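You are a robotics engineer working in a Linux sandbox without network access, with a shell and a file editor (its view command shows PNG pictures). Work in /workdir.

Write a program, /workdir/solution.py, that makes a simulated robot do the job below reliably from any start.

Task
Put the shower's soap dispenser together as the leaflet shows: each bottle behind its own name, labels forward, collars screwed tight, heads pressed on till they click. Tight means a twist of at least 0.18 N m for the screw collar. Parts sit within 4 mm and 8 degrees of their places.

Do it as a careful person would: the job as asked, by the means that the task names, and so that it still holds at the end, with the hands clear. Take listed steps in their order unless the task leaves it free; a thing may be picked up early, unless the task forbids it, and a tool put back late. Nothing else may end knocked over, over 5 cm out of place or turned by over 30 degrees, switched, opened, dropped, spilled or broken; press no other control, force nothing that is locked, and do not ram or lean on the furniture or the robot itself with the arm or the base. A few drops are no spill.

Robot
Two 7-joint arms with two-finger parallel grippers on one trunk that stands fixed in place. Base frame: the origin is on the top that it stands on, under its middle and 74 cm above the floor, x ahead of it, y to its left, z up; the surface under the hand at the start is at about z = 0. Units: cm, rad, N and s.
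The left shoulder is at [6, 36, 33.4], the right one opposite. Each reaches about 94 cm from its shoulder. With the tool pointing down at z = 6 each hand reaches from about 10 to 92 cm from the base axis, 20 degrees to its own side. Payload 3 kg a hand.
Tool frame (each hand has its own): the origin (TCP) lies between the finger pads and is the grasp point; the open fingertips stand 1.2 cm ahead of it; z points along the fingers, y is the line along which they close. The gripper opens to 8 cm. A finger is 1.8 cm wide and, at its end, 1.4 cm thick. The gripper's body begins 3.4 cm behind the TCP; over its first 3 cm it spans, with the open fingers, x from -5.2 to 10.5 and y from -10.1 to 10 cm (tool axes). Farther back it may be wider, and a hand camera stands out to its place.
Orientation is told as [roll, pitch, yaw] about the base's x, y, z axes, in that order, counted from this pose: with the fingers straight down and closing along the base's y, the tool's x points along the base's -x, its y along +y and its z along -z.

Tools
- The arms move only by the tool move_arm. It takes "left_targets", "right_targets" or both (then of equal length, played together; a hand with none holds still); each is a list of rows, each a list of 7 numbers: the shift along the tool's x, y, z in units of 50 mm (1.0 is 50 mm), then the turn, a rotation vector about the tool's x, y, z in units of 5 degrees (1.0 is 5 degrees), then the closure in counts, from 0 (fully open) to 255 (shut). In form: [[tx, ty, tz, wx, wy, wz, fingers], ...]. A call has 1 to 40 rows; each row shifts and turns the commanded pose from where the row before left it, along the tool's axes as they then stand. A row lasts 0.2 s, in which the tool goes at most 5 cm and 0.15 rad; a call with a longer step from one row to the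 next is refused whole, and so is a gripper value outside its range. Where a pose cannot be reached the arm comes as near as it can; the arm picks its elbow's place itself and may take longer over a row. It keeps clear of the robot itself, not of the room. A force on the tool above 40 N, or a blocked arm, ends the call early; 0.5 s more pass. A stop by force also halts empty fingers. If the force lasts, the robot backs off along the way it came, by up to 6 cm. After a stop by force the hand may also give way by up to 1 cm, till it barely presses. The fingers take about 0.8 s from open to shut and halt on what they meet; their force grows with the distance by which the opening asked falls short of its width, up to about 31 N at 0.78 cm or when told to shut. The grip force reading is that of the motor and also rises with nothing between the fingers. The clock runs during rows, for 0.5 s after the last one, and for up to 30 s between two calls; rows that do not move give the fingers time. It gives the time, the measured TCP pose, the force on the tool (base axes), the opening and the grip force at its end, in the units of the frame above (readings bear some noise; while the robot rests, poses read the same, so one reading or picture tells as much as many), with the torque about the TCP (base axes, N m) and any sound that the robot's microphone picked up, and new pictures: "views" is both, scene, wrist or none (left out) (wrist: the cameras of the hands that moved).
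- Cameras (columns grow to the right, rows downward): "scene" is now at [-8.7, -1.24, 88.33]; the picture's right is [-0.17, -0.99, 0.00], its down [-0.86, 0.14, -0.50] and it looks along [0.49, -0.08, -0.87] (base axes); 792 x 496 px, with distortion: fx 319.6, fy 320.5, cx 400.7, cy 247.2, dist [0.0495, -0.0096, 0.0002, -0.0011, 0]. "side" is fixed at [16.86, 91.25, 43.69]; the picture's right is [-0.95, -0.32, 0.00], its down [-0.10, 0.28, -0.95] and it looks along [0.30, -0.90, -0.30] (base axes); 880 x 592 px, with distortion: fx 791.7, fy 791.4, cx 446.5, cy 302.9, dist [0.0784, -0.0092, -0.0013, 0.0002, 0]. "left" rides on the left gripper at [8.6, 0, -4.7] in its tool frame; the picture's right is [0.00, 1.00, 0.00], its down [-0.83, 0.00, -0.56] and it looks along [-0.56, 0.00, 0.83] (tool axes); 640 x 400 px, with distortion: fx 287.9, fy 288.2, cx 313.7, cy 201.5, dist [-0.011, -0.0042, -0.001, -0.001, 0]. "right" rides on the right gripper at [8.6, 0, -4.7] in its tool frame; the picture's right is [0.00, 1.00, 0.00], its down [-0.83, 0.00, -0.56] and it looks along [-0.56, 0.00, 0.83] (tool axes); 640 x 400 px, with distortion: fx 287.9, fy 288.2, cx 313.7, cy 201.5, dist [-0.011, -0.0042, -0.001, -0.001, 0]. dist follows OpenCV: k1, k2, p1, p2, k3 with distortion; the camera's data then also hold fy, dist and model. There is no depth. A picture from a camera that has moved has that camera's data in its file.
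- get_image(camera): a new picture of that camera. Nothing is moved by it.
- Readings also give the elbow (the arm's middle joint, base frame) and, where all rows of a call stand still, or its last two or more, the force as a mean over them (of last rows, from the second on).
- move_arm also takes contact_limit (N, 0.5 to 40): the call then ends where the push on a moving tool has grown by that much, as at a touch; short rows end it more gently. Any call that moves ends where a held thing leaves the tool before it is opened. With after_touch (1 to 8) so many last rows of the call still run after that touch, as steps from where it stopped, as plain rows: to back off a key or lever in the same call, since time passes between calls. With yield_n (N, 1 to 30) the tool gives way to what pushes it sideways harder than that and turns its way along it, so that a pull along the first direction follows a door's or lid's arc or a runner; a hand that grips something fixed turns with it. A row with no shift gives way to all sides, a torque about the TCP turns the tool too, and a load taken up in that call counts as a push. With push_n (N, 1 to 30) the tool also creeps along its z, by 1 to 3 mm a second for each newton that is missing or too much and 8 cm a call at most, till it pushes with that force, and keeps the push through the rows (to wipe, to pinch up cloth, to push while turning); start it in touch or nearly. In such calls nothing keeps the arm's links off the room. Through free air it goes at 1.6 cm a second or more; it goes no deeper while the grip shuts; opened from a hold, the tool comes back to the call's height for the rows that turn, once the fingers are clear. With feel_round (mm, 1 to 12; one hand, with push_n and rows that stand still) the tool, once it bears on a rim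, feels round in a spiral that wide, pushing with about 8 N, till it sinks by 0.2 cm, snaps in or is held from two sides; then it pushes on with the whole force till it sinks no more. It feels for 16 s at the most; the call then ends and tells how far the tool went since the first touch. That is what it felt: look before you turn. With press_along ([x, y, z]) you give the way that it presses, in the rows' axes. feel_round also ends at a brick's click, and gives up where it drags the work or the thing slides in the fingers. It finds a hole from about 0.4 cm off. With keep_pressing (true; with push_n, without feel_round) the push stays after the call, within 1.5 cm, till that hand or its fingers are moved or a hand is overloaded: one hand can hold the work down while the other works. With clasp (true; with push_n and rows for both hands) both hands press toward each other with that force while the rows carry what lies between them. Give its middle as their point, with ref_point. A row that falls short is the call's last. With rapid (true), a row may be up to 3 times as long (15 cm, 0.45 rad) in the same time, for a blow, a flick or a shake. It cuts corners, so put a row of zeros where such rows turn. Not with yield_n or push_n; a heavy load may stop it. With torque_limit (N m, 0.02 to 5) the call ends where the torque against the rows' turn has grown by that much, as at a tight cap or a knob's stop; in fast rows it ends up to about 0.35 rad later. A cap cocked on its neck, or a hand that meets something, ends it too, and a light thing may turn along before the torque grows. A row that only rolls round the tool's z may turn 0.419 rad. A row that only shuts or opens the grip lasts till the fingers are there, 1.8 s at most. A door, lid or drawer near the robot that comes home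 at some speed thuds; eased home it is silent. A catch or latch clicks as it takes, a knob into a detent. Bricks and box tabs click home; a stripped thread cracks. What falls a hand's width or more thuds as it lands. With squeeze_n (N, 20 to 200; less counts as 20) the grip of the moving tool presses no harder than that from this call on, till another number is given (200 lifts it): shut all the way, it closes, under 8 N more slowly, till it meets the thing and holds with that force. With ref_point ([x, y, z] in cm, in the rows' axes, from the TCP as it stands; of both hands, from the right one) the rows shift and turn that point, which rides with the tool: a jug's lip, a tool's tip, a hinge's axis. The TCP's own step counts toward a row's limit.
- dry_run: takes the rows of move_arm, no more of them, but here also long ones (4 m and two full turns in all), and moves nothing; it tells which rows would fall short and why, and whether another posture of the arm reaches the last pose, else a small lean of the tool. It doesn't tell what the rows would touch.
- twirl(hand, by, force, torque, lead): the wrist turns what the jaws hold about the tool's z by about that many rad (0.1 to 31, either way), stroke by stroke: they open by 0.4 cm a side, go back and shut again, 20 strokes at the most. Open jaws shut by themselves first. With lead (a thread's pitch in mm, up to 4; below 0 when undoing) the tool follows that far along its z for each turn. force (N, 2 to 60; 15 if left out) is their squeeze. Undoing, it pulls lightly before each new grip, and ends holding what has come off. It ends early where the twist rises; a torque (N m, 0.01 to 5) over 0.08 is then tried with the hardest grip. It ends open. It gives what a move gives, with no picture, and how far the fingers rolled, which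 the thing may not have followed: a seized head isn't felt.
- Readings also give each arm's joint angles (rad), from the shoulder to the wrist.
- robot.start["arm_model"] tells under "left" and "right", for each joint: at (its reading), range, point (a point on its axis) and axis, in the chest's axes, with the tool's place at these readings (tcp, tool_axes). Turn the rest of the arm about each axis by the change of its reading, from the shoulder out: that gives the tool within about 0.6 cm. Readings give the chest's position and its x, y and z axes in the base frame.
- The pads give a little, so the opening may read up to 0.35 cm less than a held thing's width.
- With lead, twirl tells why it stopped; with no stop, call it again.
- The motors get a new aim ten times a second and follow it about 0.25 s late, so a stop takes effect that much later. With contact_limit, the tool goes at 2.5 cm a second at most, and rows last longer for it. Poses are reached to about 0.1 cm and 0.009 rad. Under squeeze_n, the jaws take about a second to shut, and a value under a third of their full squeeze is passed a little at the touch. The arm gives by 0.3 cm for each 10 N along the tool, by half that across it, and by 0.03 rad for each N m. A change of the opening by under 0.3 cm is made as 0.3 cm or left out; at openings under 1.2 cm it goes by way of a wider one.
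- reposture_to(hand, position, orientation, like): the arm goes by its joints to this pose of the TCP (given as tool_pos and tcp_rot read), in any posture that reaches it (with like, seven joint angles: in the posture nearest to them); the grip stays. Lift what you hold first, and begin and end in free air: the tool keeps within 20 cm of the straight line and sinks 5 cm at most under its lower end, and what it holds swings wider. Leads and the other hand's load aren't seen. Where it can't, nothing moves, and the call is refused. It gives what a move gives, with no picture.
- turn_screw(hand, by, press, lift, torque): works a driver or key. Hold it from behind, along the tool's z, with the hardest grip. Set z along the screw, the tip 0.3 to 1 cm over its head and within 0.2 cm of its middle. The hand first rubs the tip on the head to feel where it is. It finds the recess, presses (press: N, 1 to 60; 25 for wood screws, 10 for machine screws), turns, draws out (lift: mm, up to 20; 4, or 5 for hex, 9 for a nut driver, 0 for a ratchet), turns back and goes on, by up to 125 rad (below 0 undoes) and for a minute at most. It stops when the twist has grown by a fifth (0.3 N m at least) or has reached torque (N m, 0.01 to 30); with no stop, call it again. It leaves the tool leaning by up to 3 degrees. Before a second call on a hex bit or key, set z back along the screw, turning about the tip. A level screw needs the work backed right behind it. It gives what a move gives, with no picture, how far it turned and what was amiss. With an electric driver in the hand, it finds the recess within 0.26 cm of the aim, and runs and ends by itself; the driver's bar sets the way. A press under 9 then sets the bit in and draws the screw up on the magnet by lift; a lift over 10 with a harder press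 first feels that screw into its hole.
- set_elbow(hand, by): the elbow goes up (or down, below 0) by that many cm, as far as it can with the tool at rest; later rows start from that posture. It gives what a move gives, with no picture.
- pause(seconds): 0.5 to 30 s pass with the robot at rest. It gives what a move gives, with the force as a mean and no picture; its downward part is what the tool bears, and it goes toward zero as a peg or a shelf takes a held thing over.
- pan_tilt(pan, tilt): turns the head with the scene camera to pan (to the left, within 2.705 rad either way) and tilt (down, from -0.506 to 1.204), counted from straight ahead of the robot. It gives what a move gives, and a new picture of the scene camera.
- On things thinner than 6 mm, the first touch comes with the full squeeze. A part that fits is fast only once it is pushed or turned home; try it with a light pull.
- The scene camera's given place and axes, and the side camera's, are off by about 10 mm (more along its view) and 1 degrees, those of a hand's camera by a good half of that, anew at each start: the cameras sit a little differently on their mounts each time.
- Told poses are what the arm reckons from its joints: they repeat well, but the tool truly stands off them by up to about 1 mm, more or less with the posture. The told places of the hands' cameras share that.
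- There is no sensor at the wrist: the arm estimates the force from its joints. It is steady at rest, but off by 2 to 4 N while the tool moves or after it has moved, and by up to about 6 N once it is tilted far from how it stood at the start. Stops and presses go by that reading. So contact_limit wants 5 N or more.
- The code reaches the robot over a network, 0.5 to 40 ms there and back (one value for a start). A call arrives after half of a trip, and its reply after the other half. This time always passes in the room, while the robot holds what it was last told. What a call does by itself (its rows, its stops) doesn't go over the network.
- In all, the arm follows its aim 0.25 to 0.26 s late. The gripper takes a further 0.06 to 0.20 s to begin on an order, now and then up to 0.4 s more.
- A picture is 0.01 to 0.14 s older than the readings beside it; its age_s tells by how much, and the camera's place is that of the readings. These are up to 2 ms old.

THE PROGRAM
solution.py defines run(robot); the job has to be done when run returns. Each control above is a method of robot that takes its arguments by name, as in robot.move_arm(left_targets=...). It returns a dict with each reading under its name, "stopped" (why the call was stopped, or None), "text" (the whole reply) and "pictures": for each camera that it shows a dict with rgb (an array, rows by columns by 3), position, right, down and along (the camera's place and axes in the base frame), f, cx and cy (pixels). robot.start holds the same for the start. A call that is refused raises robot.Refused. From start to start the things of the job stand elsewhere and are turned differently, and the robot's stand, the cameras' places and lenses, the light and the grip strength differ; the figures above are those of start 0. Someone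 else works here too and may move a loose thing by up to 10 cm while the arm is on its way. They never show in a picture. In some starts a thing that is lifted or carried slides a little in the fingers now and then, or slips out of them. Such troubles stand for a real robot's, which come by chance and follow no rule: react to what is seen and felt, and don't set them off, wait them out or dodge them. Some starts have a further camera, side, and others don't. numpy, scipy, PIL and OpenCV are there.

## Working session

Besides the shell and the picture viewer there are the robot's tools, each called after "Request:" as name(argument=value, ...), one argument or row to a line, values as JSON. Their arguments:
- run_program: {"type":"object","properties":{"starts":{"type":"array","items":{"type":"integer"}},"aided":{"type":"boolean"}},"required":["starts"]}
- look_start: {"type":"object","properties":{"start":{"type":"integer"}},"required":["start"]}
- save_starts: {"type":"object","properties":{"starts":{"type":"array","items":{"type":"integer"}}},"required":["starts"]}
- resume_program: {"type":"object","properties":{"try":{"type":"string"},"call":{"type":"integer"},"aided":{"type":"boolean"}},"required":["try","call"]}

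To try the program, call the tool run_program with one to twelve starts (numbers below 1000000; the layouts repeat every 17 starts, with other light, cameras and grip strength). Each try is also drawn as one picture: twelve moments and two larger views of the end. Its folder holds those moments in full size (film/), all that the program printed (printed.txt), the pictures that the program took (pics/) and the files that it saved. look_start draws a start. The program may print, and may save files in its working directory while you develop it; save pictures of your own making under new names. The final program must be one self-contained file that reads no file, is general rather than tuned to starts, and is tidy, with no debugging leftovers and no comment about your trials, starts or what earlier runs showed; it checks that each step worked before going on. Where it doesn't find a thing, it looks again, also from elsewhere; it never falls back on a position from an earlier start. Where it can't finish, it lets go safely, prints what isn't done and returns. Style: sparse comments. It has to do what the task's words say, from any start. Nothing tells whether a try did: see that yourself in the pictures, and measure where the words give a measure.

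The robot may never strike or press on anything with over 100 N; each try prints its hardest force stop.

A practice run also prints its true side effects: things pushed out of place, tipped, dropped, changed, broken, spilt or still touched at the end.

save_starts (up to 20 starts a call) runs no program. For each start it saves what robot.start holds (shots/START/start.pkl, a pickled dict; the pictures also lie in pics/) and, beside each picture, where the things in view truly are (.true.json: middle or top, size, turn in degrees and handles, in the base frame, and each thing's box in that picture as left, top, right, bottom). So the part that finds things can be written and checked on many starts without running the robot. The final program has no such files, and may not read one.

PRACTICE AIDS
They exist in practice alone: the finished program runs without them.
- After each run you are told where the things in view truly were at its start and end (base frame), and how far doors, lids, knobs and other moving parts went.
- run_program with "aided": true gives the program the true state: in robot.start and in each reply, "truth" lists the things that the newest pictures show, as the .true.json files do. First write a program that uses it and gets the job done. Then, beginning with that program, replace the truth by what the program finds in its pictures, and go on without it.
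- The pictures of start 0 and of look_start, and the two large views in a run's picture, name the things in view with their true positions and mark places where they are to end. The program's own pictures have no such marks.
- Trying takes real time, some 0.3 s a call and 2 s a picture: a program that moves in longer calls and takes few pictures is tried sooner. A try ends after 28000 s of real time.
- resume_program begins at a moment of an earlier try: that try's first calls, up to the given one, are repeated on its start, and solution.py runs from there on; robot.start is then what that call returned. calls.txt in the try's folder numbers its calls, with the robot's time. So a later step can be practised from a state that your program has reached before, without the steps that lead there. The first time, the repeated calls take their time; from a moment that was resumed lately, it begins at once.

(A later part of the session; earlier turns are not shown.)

View /workdir/v/a.png

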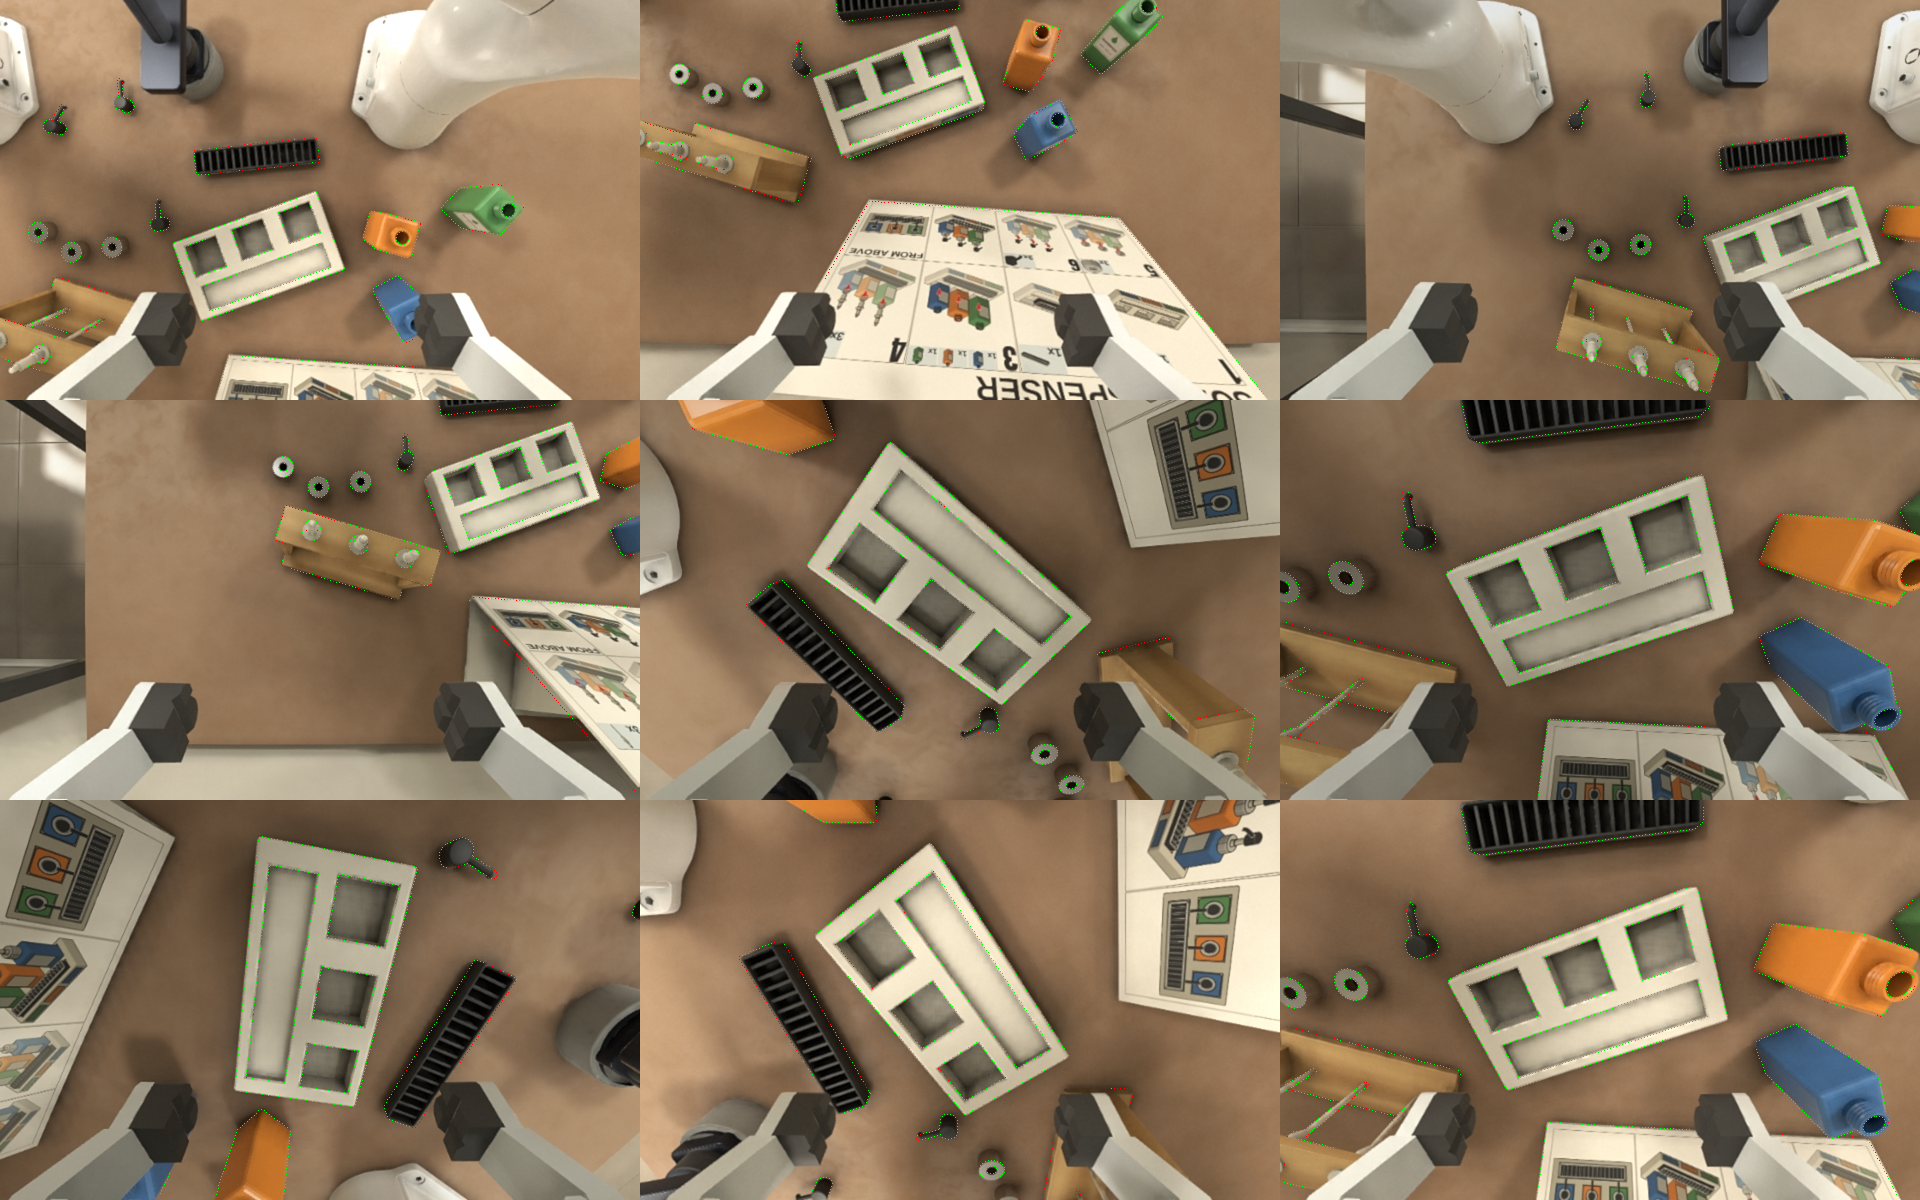

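```bash
cd /workdir && ls && ls dev && cat build.sh && cat dev/a_model.py
```

```text
build.sh
dev
m.py
pics
runs
shots
solution.py
start0
v
__pycache__
a_model.py
b_motion.py
c_vision.py
cam0.py
e1.py
e2.py
fix0.npy
lib.py
t1.py
t2.py
t3.py
t4.py
t5.py
t6.py
t7.py
x.py
#!/bin/bash
cat "$@" > /workdir/solution.py
"""Puts the shower's soap dispenser together: tray, bottles, dip pumps, collars, heads."""
from collections import namedtuple
from functools import cache
from itertools import permutations, product

import cv2
import numpy as np
from scipy.ndimage import maximum_filter
from scipy.optimize import least_squares
from scipy.spatial.transform import Rotation

# ---------------------------------------------------------------- poses (cm, degrees)

DOWN = np.diag([-1.0, 1.0, -1.0, 1.0])
UP = np.array([0.0, 0.0, 1.0])


def frame(x=0.0, y=0.0, z=0.0, yaw=0.0, pitch=0.0, roll=0.0):
    T = np.eye(4)
    T[:3, :3] = Rotation.from_euler("xyz", [roll, pitch, yaw], degrees=True).as_matrix()
    T[:3, 3] = x, y, z
    return T


def pointing(x, y, z, yaw=0.0, lean=0.0):
    """Tool pose with the fingers down, leaning about their closing line away from the camera."""
    return frame(x, y, z, yaw) @ DOWN @ frame(pitch=lean)


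def twist(v):
    T = np.eye(4)
    T[:3, :3] = Rotation.from_rotvec(v[3:]).as_matrix()
    T[:3, 3] = v[:3]
    return T


def shifted(T, by):
    T = np.array(T)
    T[..., :3, 3] += by
    return T


def raised(T, dz):
    return shifted(T, dz * UP)


def carry(T, points):
    return points @ T[:3, :3].T + T[:3, 3]


def carry_all(poses, points):
    return np.asarray(points) @ poses[:, :3, :3].transpose(0, 2, 1) + poses[:, None, :3, 3]


def inv(T):
    return np.linalg.inv(T)


def yaw_of(T):
    return np.degrees(np.arctan2(T[1, 0], T[0, 0]))


def apart(A, B):
    """Distance and angle between two poses."""
    turn = Rotation.from_matrix(A[:3, :3].T @ B[:3, :3]).magnitude()
    return np.linalg.norm(A[:3, 3] - B[:3, 3]), np.degrees(turn)


def between(A, B, step):
    distance, angle = apart(A, B)
    parts = np.linspace(0, 1, max(int(np.ceil(max(distance / step, angle / 7.0))), 1) + 1)
    turn = Rotation.from_matrix(A[:3, :3].T @ B[:3, :3]).as_rotvec()
    return np.array([shifted(A @ twist(np.r_[0, 0, 0, f * turn]), f * (B - A)[:3, 3]) for f in parts])


def unit(v):
    return v / np.maximum(np.linalg.norm(v, axis=-1, keepdims=True), 1e-9)


# ---------------------------------------------------------------- shapes

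# A tint weighs the logs of red, green, blue, the least and the most of them, so that a shape stands out.
PALE, DULL, BLACK = (0, 0, 0, 1.0, -0.6), (0, 0, 0, -1.0, 0.6), (0, 0, 0, 0.45, -1.0)
DARK, WOOD = (-0.33, -0.34, -0.33, 0, 0), (0, 1.2, -1.1, 0, 0)
COLOURS = {"green": (-0.7, 1.0, -0.3, 0, 0), "orange": (0.7, 0, -0.7, 0, 0), "blue": (-0.8, 0, 0.8, 0, 0)}


class Block:
    """A box with rounded upright edges and bevelled faces; with no height, a mark on a face."""

    def __init__(self, sx, sy, z0, z1, tint=None, x=0.0, y=0.0, radius=0.0, bevel=0.0, base=None):
        self.half = np.array([sx, sy, z1 - z0]) / 2
        self.pose = (np.eye(4) if base is None else base) @ frame(x, y, (z0 + z1) / 2)
        self.radius, self.tint, self.solid = radius, tint, z1 > z0
        angles = np.radians(np.arange(5.625, 360, 11.25))
        rim = np.c_[np.cos(angles), np.sin(angles)]
        rings = []
        for inset, z in ((bevel, self.half[2]), (0.0, self.half[2] - bevel)):
            r = max(radius - inset, 0.0)
            ring = np.sign(rim) * (self.half[:2] - inset - r) + r * rim
            rings += [np.c_[ring, np.full(len(ring), side * z)] for side in (1, -1)]
        self.corners = carry(self.pose, np.unique(np.vstack(rings).round(4), axis=0))

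    def distance(self, T, points):
        d = np.abs(carry(inv(T @ self.pose), points)) - self.half
        x, y = d[..., 0] + self.radius, d[..., 1] + self.radius
        flat = np.hypot(np.maximum(x, 0), np.maximum(y, 0)) + np.minimum(np.maximum(x, y), 0) - self.radius
        z = d[..., 2]
        return np.hypot(np.maximum(flat, 0), np.maximum(z, 0)) + np.minimum(np.maximum(flat, z), 0)

    def hides(self, T, points, eye, margin):
        back, rays = inv(T @ self.pose), unit(eye - points)
        start, way = carry(back, points), rays @ back[:3, :3].T + 1e-9
        a, b = (-self.half - margin - start) / way, (self.half + margin - start) / way
        enter, leave = np.maximum(np.minimum(a, b).max(1), 0.45 + margin), np.maximum(a, b).min(1)
        hit = (enter < leave) & (enter < np.linalg.norm(eye - points, axis=1))
        if self.radius > 0.4 and hit.any():
            along = np.linspace(enter[hit], leave[hit], 7)[..., None]
            hit[hit] = self.distance(T, points[hit] + along * rays[hit]).min(0) < margin
        return hit

    def skin(self, step=1.5):
        axes = [np.linspace(-h, h, int(np.ceil(2 * h / step)) + 1) for h in self.half]
        grid = np.stack(np.meshgrid(*axes), -1).reshape(-1, 3)
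        return carry(self.pose, grid[(np.abs(grid) > self.half - 1e-6).any(1)])


def disc(diameter, z0, z1, tint=None, **more):
    return Block(diameter, diameter, z0, z1, tint, radius=diameter / 2, **more)


def bottle_shape(tint):
    return [Block(5.0, 5.0, 0.0, 10.4, tint, radius=0.35, bevel=0.25), disc(2.35, 10.4, 12.2, tint, bevel=0.1),
            disc(1.7, 12.2, 12.2, DARK)]


# Each thing's front is its -y side.
WELLS = [(-7.8, 2.81), (0.0, 2.81), (7.8, 2.81)]
SLOT_Y = -3.42
BOARD = frame(y=-9.2, z=0.1, roll=60)
SHAPES = {
    "caddy": [Block(24.0, 13.0, 0.0, 3.6, PALE, radius=0.25, bevel=0.12), Block(20.2, 4.03, 3.55, 3.55, DARK, y=SLOT_Y)]
    + [Block(5.15, 5.15, 3.5, 3.5, DARK, x, y) for x, y in WELLS],
    "tray": [Block(20.0, 3.8, 0.0, 2.1, BLACK, radius=0.25, bevel=0.08)],
    "pump": [disc(0.55, -10.8, -3.0, PALE), disc(1.4, -2.6, 0.0, PALE), disc(2.3, 0.0, 0.2, PALE),
             disc(1.28, 0.2, 1.3, PALE), disc(1.12, 1.3, 3.25, PALE), disc(0.62, 3.25, 4.0, PALE)],
    "collar": [disc(3.35, 0.0, 1.9), disc(3.32, 1.9, 1.9, PALE), disc(1.4, 1.9, 1.9, DULL)],
    "head": [disc(2.15, 0.0, 2.1, BLACK, bevel=0.08), Block(0.6, 3.1, 1.42, 2.02, BLACK, y=-2.5, radius=0.25, bevel=0.17),
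             disc(0.55, 1.05, 1.7, y=-3.85)],
    "stand": [Block(20.0, 4.4, 11.4, 12.2, WOOD), Block(20.0, 8.0, 0.0, 1.0, WOOD),
              Block(1.0, 4.4, 1.0, 11.4, x=-9.5), Block(1.0, 4.4, 1.0, 11.4, x=9.5)],
    "leaflet": [Block(42.0, 30.2, -0.3, 0.3, PALE, y=15.1, base=BOARD), Block(42.0, 19.3, 0.0, 0.4),
                Block(34.0, 9.0, 0.0, 16.0, y=4.8)],
}
PUMP_PITCH, STAND_TOP = 6.0, 12.2
TRAY_Z, BOTTLE_Z, PUMP_Z = 2.8, 1.0, 13.2
COLLAR_START, COLLAR_END, THREAD_LEAD = 12.7, 11.75, 0.3
HEAD_START, HEAD_END = 17.0, 16.45

TABLE = (-4.0, 77.0, -62.0, 58.0)
FIXTURES = [disc(9.6, 0, 8), Block(22, 6, 7, 11, x=-3.5), Block(14, 6, 11, 95, x=-5), Block(20, 400, 0, 200, x=95)]
for side in (36, -36):
    FIXTURES += [disc(14, 0, 12, x=6, y=side), disc(12.6, 12, 39, x=6, y=side), Block(20, 19.5, 0, 2.5, x=-2, y=side),
                 Block(16, 16, 0, 12, x=-2, y=side)]

PALM = [Block(5.6, 20.2, -10.5, -3.5), Block(2.6, 4.4, -9.0, -3.9, x=-3.9), Block(3.8, 3.6, -7.6, -3.4, x=8.7),
        Block(5.0, 2.0, -10.5, -6.0, x=5.0), Block(2.0, 7.0, -13.5, -10.5, y=7.0), Block(2.0, 7.0, -13.5, -10.5, y=-7.0)]
PALM_SKIN = np.vstack([block.skin(1.4) for block in PALM])


def fingers(width):
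    return [Block(sx, sy, z0, z1, y=side * (width / 2 + gap + sy / 2)) for side in (1, -1)
            for sx, sy, gap, z0, z1 in ((1.8, 1.45, 0.0, -0.9, 1.2), (2.1, 2.0, 0.5, -3.5, -0.9))]


class Thing:
    def __init__(self, kind, pose=None, colour=None):
        self.kind, self.pose, self.colour = kind, pose, colour
        self.shape = bottle_shape(COLOURS[colour]) if colour else SHAPES[kind]
        self.name = f"{colour} {kind}" if colour else kind

    def solids(self):
        return [] if self.pose is None else [(block, self.pose) for block in self.shape if block.solid]

    def skin(self):
        return np.vstack([block.skin() for block in self.shape if block.solid])


def clearance(points, radii, solids):
    """The least gap between each set of balls (sets, balls, 3) and the solids."""
    least = np.full(len(points), 99.0)
    low, high = points.min(1) - 12, points.max(1) + 12
    for block, T in solids:
        corners = carry(T, block.corners)
        near = ((low < corners.max(0)) & (high > corners.min(0))).all(1)
        if near.any():
            least[near] = np.minimum(least[near], (block.distance(T, points[near]) - radii).min(1))
    return least


def hidden(points, eye, solids, margin=0.1):
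    out = np.zeros(len(points), bool)
    for block, T in solids:
        out |= block.hides(T, points, eye, margin)
    return out


# ---------------------------------------------------------------- kinematics

class Chain:
    """An arm's joints, from the robot's own arm model."""

    def __init__(self, start, name):
        model = start["arm_model"][name]
        chest = np.eye(4)
        chest[:3, :3], chest[:3, 3] = np.array(start["chest axes"]).T, start["chest position"]
        self.at = np.array(model["at"])
        self.low, self.high = np.array(model["range"]).T
        self.points = carry(chest, np.array(model["point"]))
        self.axes = unit(np.array(model["axis"]) @ chest[:3, :3].T)
        self.tool = np.eye(4)
        self.tool[:3, :3] = Rotation.from_matrix(np.array(model["tool_axes"]).T).as_matrix()
        self.tool[:3, 3] = model["tcp"]
        self.tool = chest @ self.tool
        self.cross = np.cross(self.axes[:, None], np.eye(3)).transpose(0, 2, 1)

    def forward(self, q):
        turn = (q - self.at)[..., None, None]
        spins = np.eye(3) + np.sin(turn) * self.cross + (1 - np.cos(turn)) * (self.cross @ self.cross)
        R, t = np.broadcast_to(np.eye(3), (len(q), 3, 3)), np.zeros((len(q), 3))
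        points, axes = [], []
        for j in range(7):
            points.append(R @ self.points[j] + t)
            axes.append(R @ self.axes[j])
            R = R @ spins[:, j]
            t = points[-1] - R @ self.points[j]
        tool = np.tile(np.eye(4), (len(q), 1, 1))
        tool[:, :3, :3], tool[:, :3, 3] = R @ self.tool[:3, :3], R @ self.tool[:3, 3] + t
        return np.stack(points, 1), np.stack(axes, 1), tool

    def guess(self, goals, swivel=0.0, wrist=0.0):
        way = goals[:, :3, 3] - 12 * goals[:, :3, 2] - self.points[0]
        q = np.tile([0.0, 0.2, swivel, 2.7 if wrist else 2.2, wrist, 0.3 if wrist else 0.85, 0.0], (len(goals), 1))
        q[:, 0] = np.arctan2(way[:, 1], way[:, 0]) * np.sign(self.axes[0, 2]) - swivel
        _, axes, tool = self.forward(q)
        have, want = tool[:, :3, 1], goals[:, :3, 1]
        roll = np.arctan2((np.cross(have, want) * axes[:, 6]).sum(1), (have * want).sum(1))
        middle = (self.low[6] + self.high[6]) / 2
        q[:, 6] = middle + (roll - middle + np.pi) % (2 * np.pi) - np.pi
        return q

    def solve(self, goals, seed, rounds=24):
        """Postures near the seed that reach the goals, and their strain (infinite if out of reach)."""
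        q = np.array(np.broadcast_to(seed, (len(goals), 7)))
        ease = np.array([0.0, 0.0, 0.4, 0.0, 0.3, 0.0, 0.0])
        for _ in range(rounds):
            points, axes, tool = self.forward(q)
            turn = Rotation.from_matrix(goals[:, :3, :3] @ tool[:, :3, :3].transpose(0, 2, 1)).as_rotvec()
            error = np.c_[goals[:, :3, 3] - tool[:, :3, 3], 30 * turn]
            J = np.concatenate([np.cross(axes, tool[:, None, :3, 3] - points), 30 * axes], 2)
            over = q - np.clip(q, self.low + 0.22, self.high - 0.22)
            stiff = 12.0 * (over != 0)
            H = J @ J.transpose(0, 2, 1) + (ease + stiff + 1.5)[..., None] * np.eye(7)
            step = np.linalg.solve(H, J @ error[..., None] - (ease * q + stiff * over)[..., None])[..., 0]
            q = q + step / np.maximum(1, np.abs(step).max(1, keepdims=True) / 0.35)
        spare = np.minimum(q - self.low, self.high - q).min(1)
        strain = 0.5 * (q[:, 2] ** 2 + q[:, 4] ** 2) + 40 * np.maximum(0.3 - spare, 0) ** 2 + 6 * np.maximum(0.95 - q[:, 3], 0)
        good = (np.linalg.norm(error, axis=1) < 0.25) & (spare > 0.05) & (q[:, 3] > 0.62)
        return q, np.where(good, strain, np.inf)

    def balls(self, q, whole=False):
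        """Balls that cover the arm from the elbow (or the shoulder) to the hand's flange."""
        p, a, tool = self.forward(q)
        tcp, along = tool[:, :3, 3], tool[:, :3, 2]
        shoulder, elbow, wrist = p[:, 1], p[:, 3], p[:, 5]
        fore = a[:, 4] * np.sign(((wrist - elbow) * a[:, 4]).sum(1, keepdims=True))
        balls = [(tcp - d * along, r) for d, r in ((14.0, 5.0), (18.0, 5.0), (22.0, 5.0), (25.5, 4.8))]
        balls += [(carry_all(tool, [[x, y, -13.5]])[:, 0], 3.0) for x, y in ((-4.4, 4.4), (-4.4, -4.4))]
        balls += [(wrist - d * fore + s * a[:, 5], 5.2) for d, s in ((0, 0), (0, 6.5), (0, -6.5), (8, 4), (8, -4))]
        balls += [(wrist - d * fore, 6.5) for d in (15, 22, 29)] + [(elbow + s * a[:, 3], 6.2) for s in (5, -5)]
        if whole:
            balls += [(shoulder + s * a[:, 1] - d * UP, 6.0) for s, d in ((7, 0), (-7, 0), (4, 8), (-4, 8))]
            balls += [(shoulder + f * (elbow - shoulder), 7.5) for f in (0.25, 0.5, 0.75)]
        return np.stack([b[0] for b in balls], 1), np.array([b[1] for b in balls])
```

```bash
cd /workdir && cat dev/b_motion.py
```

```text
# ---------------------------------------------------------------- moving

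MOUNT = frame(8.57, 0.0, -4.81, pitch=-34.23) @ frame(yaw=90)
TOUCH = 6.0
SEEDS = [(0.0, 0.0), (0.7, 0.0), (-0.7, 0.0), (0.0, 1.3), (0.0, -1.3)]


class Stuck(Exception):
    """The job cannot go on."""


class Slipped(Exception):
    """A step has failed, and has to be begun again."""


def crowding(gap):
    return np.where(gap > 0, 1 / (np.abs(gap) + 0.3) - 0.3, np.inf)


def vantages(target, distance, yaws, leans):
    """Tool poses from which the hand's camera looks at the target."""
    poses = np.array([pointing(0, 0, 0, yaw, lean) for yaw, lean in product(yaws, leans)])
    cameras = poses @ MOUNT
    return shifted(poses, np.asarray(target) - distance * cameras[:, :3, 2] - cameras[:, :3, 3])


class Rig:
    """The robot, its latest readings and what is known of the room."""

    def __init__(self, robot):
        self.robot, self.reading, self.things = robot, robot.start, []
        self.arms = [Arm(self, "left", 1), Arm(self, "right", -1)]

    def call(self, control, **arguments):
        reply = getattr(self.robot, control)(**arguments)
        if "left_tool_pos" in reply:
            self.reading = reply
        return reply

    def solids(self, *but):
        fixed = [(block, np.eye(4)) for block in FIXTURES]
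        return fixed + [solid for thing in self.things if thing not in but for solid in thing.solids()]

    def other(self, arm):
        return self.arms[arm is self.arms[0]]


class Arm:
    def __init__(self, rig, name, side):
        self.rig, self.name, self.chain = rig, name, Chain(rig.robot.start, name)
        self.aim, self.closure = self.pose, 0
        self.load = self.hold = None
        self.fix, self.mounts = np.eye(4), []
        self.home = pointing(20.0, side * 78.0, 45.0, side * 70.0)
        self.home_posture = self.chain.solve(self.home[None], self.chain.guess(self.home[None]))[0][0]

    def read(self, key):
        return self.rig.reading[f"{self.name}_{key}"]

    @property
    def pose(self):
        roll, pitch, yaw = np.degrees(self.read("tcp_rot"))
        return frame(*self.read("tool_pos"), yaw, pitch, roll) @ DOWN

    @property
    def joints(self):
        return np.array(self.read("joint angles"))

    @property
    def width(self):
        return self.read("width")

    def hand_gaps(self, poses, width, solids, loaded=False):
        blocks = PALM + fingers(width)
        skin = [PALM_SKIN] + [block.skin(0.9) for block in fingers(width)]
        if loaded and self.load:
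            skin.append(carry(self.hold, self.load.skin()))
        hand = carry_all(poses, np.vstack(skin))
        tips = carry_all(inv(poses), [carry(T @ block.pose, block.half * UP) for block, T in solids])
        return np.min([clearance(hand, 0.0, solids), 10 * (hand[..., 2].min(1) - 0.1),
                       clearance(tips, 0.0, [(block, np.eye(4)) for block in blocks])], 0)

    def arm_gaps(self, postures, solids, other_posture):
        balls, radii = self.chain.balls(postures)
        theirs, their_radii = self.rig.other(self).chain.balls(other_posture[None], whole=True)
        to_other = np.linalg.norm(balls[:, :, None] - theirs, axis=-1) - radii[:, None] - their_radii
        return np.min([clearance(balls, radii, solids), to_other.min((1, 2)) - 1, (balls[..., 2] - radii).min(1)], 0)

    def aloft(self, T, height):
        """Poses taken up to that height, and toward where the arm is at ease."""
        rise = np.maximum(height - T[..., 2, 3:], 0.0)
        way = (T[..., :3, 3] - 12 * T[..., :3, 2] - self.chain.points[0]) * [1, 1, 0]
        radius = np.linalg.norm(way, axis=-1, keepdims=True)
        return shifted(T, rise * UP + unit(way) * np.clip(np.clip(radius, 36, 66) - radius, -rise / 2, rise / 2))

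    def rate(self, poses, width, solids, rise=0.0, height=0.0, least=0.2):
        """The cost of each pose, reached from a height and straight down at last, and the posture to start in."""
        near = raised(poses, rise)
        top, parked = self.aloft(near, height), self.rig.other(self).home_posture
        path = [raised(poses, z) for z in np.linspace(0, rise, int(np.ceil(rise / 3.5)) + 1)]
        path += [near + f * (top - near) for f in (0.3, 0.65, 1.0) if (top != near).any()]
        room = np.where(np.linalg.norm(poses[:, :3, 3] - self.chain.points[1], axis=1) < 97, least + 3.0, 0.0)
        for stage in path:
            ok = room > least
            if ok.any():
                room[ok] = np.minimum(room[ok], self.hand_gaps(stage[ok], width, solids))
        costs, postures = np.full(len(poses), np.inf), np.zeros((len(poses), 7))
        for seed in SEEDS:
            left = np.flatnonzero((room > least) & (costs > 0.8))
            if len(left):
                q, cost, gap = self.chain.guess(poses[left], *seed), 0.0, least + 3.0
                for stage, rounds in ((poses, 22), (near, 8), (top, 8)):
                    q, strain = self.chain.solve(stage[left], q, rounds)
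                    cost, gap = cost + strain / 2, np.minimum(gap, self.arm_gaps(q, solids, parked))
                cost = cost + crowding(gap - least)
                better = cost < costs[left] - 0.05
                costs[left[better]], postures[left[better]] = cost[better], q[better]
        return costs + crowding(room - least), postures

    def rows(self, path):
        steps = inv(path[:-1]) @ path[1:]
        turns = Rotation.from_matrix(steps[:, :3, :3]).as_rotvec(degrees=True)
        return [[*row, self.closure] for row in (np.c_[steps[:, :3, 3], turns] / 5).tolist()]

    def send(self, rows, **options):
        return self.rig.call("move_arm", **{f"{self.name}_targets": rows}, **options)

    def arrive(self, goal, reply):
        distance, angle = apart(goal, self.pose)
        there = not reply["stopped"] and distance < 0.5 and angle < 2.5
        self.aim = goal if there else self.pose
        return there

    def line(self, goal, step=4.0, **options):
        path = between(self.aim, goal, step)
        for first in range(0, len(path) - 1, 40):
            reply = self.send(self.rows(path[first:first + 41]), **options)
            if reply["stopped"]:
                break
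        return self.arrive(goal, reply)

    def rise(self, height):
        return self.line(raised(self.aim, height), 3.0)

    def lower(self, goal, limit=TOUCH):
        """Go to the goal gently; True if nothing was met."""
        return self.line(goal, 0.5, contact_limit=limit)

    def can_reach(self, goal):
        reply = self.rig.call("dry_run", **{f"{self.name}_targets": self.rows(between(self.aim, goal, 4.0))})
        return "fall short" not in reply["text"]

    def grip(self, width):
        self.closure = int(round(np.clip(255 * (1 - width / 8.0), 0, 255)))
        self.send([[0.0] * 6 + [self.closure]])

    def route(self, goal, posture):
        """The lowest clear way: straight up, across by the joints, straight down."""
        solids, other, routes = self.rig.solids(self.load), self.rig.other(self).joints, []
        for height in (0, 14, 18, 22, 26, 30, 35, 40, 46, 52):
            ends = np.array([self.aloft(self.aim, height), self.aloft(goal, height)])
            (first, last), strain = self.chain.solve(ends, np.array([self.joints, posture]))
            if np.isfinite(strain).all():
                swing = np.linspace(first, last, 31)
                legs = np.vstack([np.linspace(self.joints, first, 6)[1:], np.linspace(last, posture, 6)[:-1]])
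                gaps = [min(self.hand_gaps(self.chain.forward(q)[2], self.width, solids, True).min(),
                            self.arm_gaps(q, solids, other).min()) for q in (swing, legs)]
                routes.append((min(gaps[0], 8 * gaps[1]), ends, swing))
                if routes[-1][0] > 3.5:
                    break
        if not routes or max(route[0] for route in routes) < 0.8:
            raise Slipped(f"no clear way for the {self.name} arm")
        return max(routes, key=lambda route: route[0])[1:]

    def swing(self, postures, goal):
        """Follow the postures in stretches that are nearly straight, so that the arm takes no other way."""
        tools = self.chain.forward(postures)[2]
        places, middle = tools[:, :3, 3], len(postures) // 2
        bow = np.linalg.norm(places - np.linspace(places[0], places[-1], len(places)), axis=1).max()
        if middle > 3 and (bow > 15 or places[:, 2].min() < places[[0, -1], 2].min() - 3.5):
            return self.swing(postures[:middle + 1], tools[middle]) and self.swing(postures[middle:], goal)
        turn = Rotation.from_matrix((goal @ DOWN)[:3, :3]).as_euler("xyz")
        try:
            reply = self.rig.call("reposture_to", hand=self.name, position=goal[:3, 3].tolist(),
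                                  orientation=turn.tolist(), like=postures[-1].tolist())
        except self.rig.robot.Refused:
            return all(self.line(T) for T in [*tools[6:-1:6], goal])
        return self.arrive(goal, reply)

    def travel(self, goal, posture):
        self.rig.other(self).park()
        self.cross(goal, posture)

    def cross(self, goal, posture):
        (first, last), postures = self.route(goal, posture)
        there = apart(first, self.aim)[0] < 0.3 or self.line(first)
        if np.abs(postures[-1] - postures[0]).max() < 0.25:
            there = there and self.line(last)
        else:
            there = there and self.swing(postures, last)
        if not (there and (apart(last, goal)[0] < 0.01 or self.line(goal, 3.0))):
            raise Slipped(f"the {self.name} hand did not get where it was to go")

    def visit(self, poses, extra=0.0):
        """Go to the easiest of these poses, if any can be had."""
        costs, postures = self.rate(poses, 8.0, self.rig.solids(self.load), least=2.0)
        costs = costs + extra + 0.15 * np.abs(postures - self.joints).sum(1)
        for best in np.argsort(costs)[:3]:
            if np.isfinite(costs[best]):
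                try:
                    self.travel(poses[best], postures[best])
                    return True
                except Slipped as trouble:
                    print(trouble)
        return False

    def park(self):
        if apart(self.aim, self.home)[0] > 8:
            self.cross(self.home, self.home_posture)


# ---------------------------------------------------------------- choosing a grasp

# How far a thing is lifted straight up when taken, and lowered straight down into its place.
LIFT = {"tray": 4.0, "bottle": 7.0, "pump": 13.0, "collar": 3.5, "head": 3.5}
ENTRY = {"tray": 2.6, "bottle": 4.4, "pump": 12.3, "collar": 5.8, "head": 2.3}
WIDEN, RELEASE, RETREAT, HOVER = 2.2, 1.0, 6.0, 15.0
Grasps = namedtuple("Grasps", "tools widths costs alike firm")
Plan = namedtuple("Plan", "cost arm grasp width pick goal place final")


@cache
def grasps(kind):
    """Tool poses in the thing's frame. Those that hold it alike, by its symmetry, share a number."""
    if kind == "tray":
        groups = [([(x, 0, 2.3, 0), (-x, 0, 2.3, 180)], 3.8, cost) for x, cost in ((-3, 0), (-5, 1), (0, 4), (3, 5))]
    elif kind == "bottle":
        groups = [([(0, 0, z, yaw)], 5.0, z - 9.6) for z in (9.6, 10.3) for yaw in (0, 90, 180, 270)]
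    elif kind == "head":
        groups = [([(0, 0, 1.5, yaw + off)], 2.15, abs(off) / 40) for off in (0, 15, -15, 30, -30) for yaw in (90, 270)]
        groups += [([(0, -1.53, 1.7, yaw + off)], 5.2, 2 + abs(off) / 10) for off in (0, 10, -10) for yaw in (0, 180)]
    else:
        z, width = (2.4, 1.12) if kind == "pump" else (1.7, 3.35)
        groups = [([(0, 0, z, yaw) for yaw in range(0, 360, 15)], width, 0.0)]
    rows = [(pointing(x, y, max(z, 1.7) if lean else z, yaw, lean), width, cost + (lean / 20) ** 2, number, y == 0)
            for number, (lean, (spots, width, cost)) in enumerate(product((0, 15, 30, 45, -15, -30), groups))
            for x, y, z, yaw in spots]
    return Grasps(*(np.array(column) for column in zip(*rows)))


class Planner:
    def __init__(self, rig):
        self.rig, self.barred = rig, []

    def options(self, thing, pose, taking):
        """For each arm, the cost and the hovering posture of each grasp of the thing at that pose."""
        every, others = grasps(thing.kind), self.rig.solids(thing)
        tools, solids = pose @ every.tools, others + [(block, pose) for block in thing.shape if block.solid]
        rise, play = (LIFT[thing.kind], WIDEN) if taking else (max(ENTRY[thing.kind], RETREAT), RELEASE)
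        skin, found = carry(pose, thing.skin())[::3], []
        for arm in self.rig.arms:
            cost, postures = np.full(len(tools), np.inf), np.zeros((len(tools), 7))
            for width in set(every.widths[every.firm | taking]):
                some = every.widths == width
                cost[some], postures[some] = arm.rate(tools[some], width + play, solids, rise, HOVER)
            eyes = arm.aloft(raised(tools, rise), HOVER) if taking else raised(tools, ENTRY[thing.kind])
            for i in np.flatnonzero(np.isfinite(cost)):
                cost[i] += 3 * hidden(skin, (eyes[i] @ MOUNT)[:3, 3], others).mean() ** 2
            for barred_arm, tool in self.barred:
                if barred_arm is arm:
                    cost[np.abs(tools - tool).max((1, 2)) < 0.2] = np.inf
            found.append((cost, postures))
        return found

    def match(self, thing, takes, goal, puts, final):
        every, plans = grasps(thing.kind), []
        for arm, (take, first), (put, last) in zip(self.rig.arms, takes, puts):
            total = (take + every.costs)[:, None] + put + 0.12 * np.abs(first[:, None] - last).sum(2)
            total[every.alike[:, None] != every.alike] = np.inf
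            i, j = np.unravel_index(total.argmin(), total.shape)
            end = goal @ every.tools[j] @ inv(every.tools[i])
            plans.append(Plan(total[i, j], arm, every.tools[i], every.widths[i], first[i], end, last[j], final))
        return min(plans, key=lambda plan: plan.cost)

    def free_spots(self, thing):
        spots = np.array([(x, y, 2.0) for x in range(22, 60, 3) for y in range(-45, 46, 3)])
        room = clearance(spots[:, None], 0.0, self.rig.solids(thing)) - np.abs(thing.skin()[:, :2]).max()
        merit = np.minimum(room, 11) - 0.12 * np.abs(spots[:, 1]) - 0.1 * np.abs(spots[:, 0] - 38)
        chosen = []
        for i in np.argsort(-merit):
            if room[i] > 2 and all(np.linalg.norm(spots[i, :2] - spot) > 9 for spot in chosen):
                chosen.append(spots[i, :2])
        return chosen[:5]

    def detour(self, thing, takes, goal, puts):
        """The first half of the best way by a free spot on the table, at the cost of the whole way."""
        plans = []
        for spot in self.free_spots(thing):
            for yaw in range(0, {"tray": 180, "collar": 1}.get(thing.kind, 360), 60):
                stop = frame(*spot, 0.0, yaw)
                there = self.options(thing, stop, True)
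                first, second = self.match(thing, takes, stop, there, False), self.match(thing, there, goal, puts, True)
                plans.append(first._replace(cost=first.cost + second.cost + 2))
            if min(plan.cost for plan in plans) < np.inf:
                break
        return plans

    def plan(self, things, goal):
        """The easiest of these like things to take to the goal, and the way."""
        puts, tried = self.options(things[0], goal, False), []
        for thing in things:
            takes = self.options(thing, thing.pose, True)
            tried.append((self.match(thing, takes, goal, puts, True), thing, takes))
            if tried[-1][0].cost < 4.5:
                break
        plans = [(plan, thing) for plan, thing, _ in tried]
        if min(plan.cost for plan, _ in plans) > 10 and things[0].kind != "pump":
            _, thing, takes = min(tried, key=lambda entry: min((cost + grasps(entry[1].kind).costs).min() for cost, _ in entry[2]))
            plans += [(plan, thing) for plan in self.detour(thing, takes, goal, puts)]
        plan, thing = min(plans, key=lambda entry: entry[0].cost)
        if not np.isfinite(plan.cost):
            raise Stuck(f"no hand can take the {thing.name} to its place")
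        return thing, plan
```

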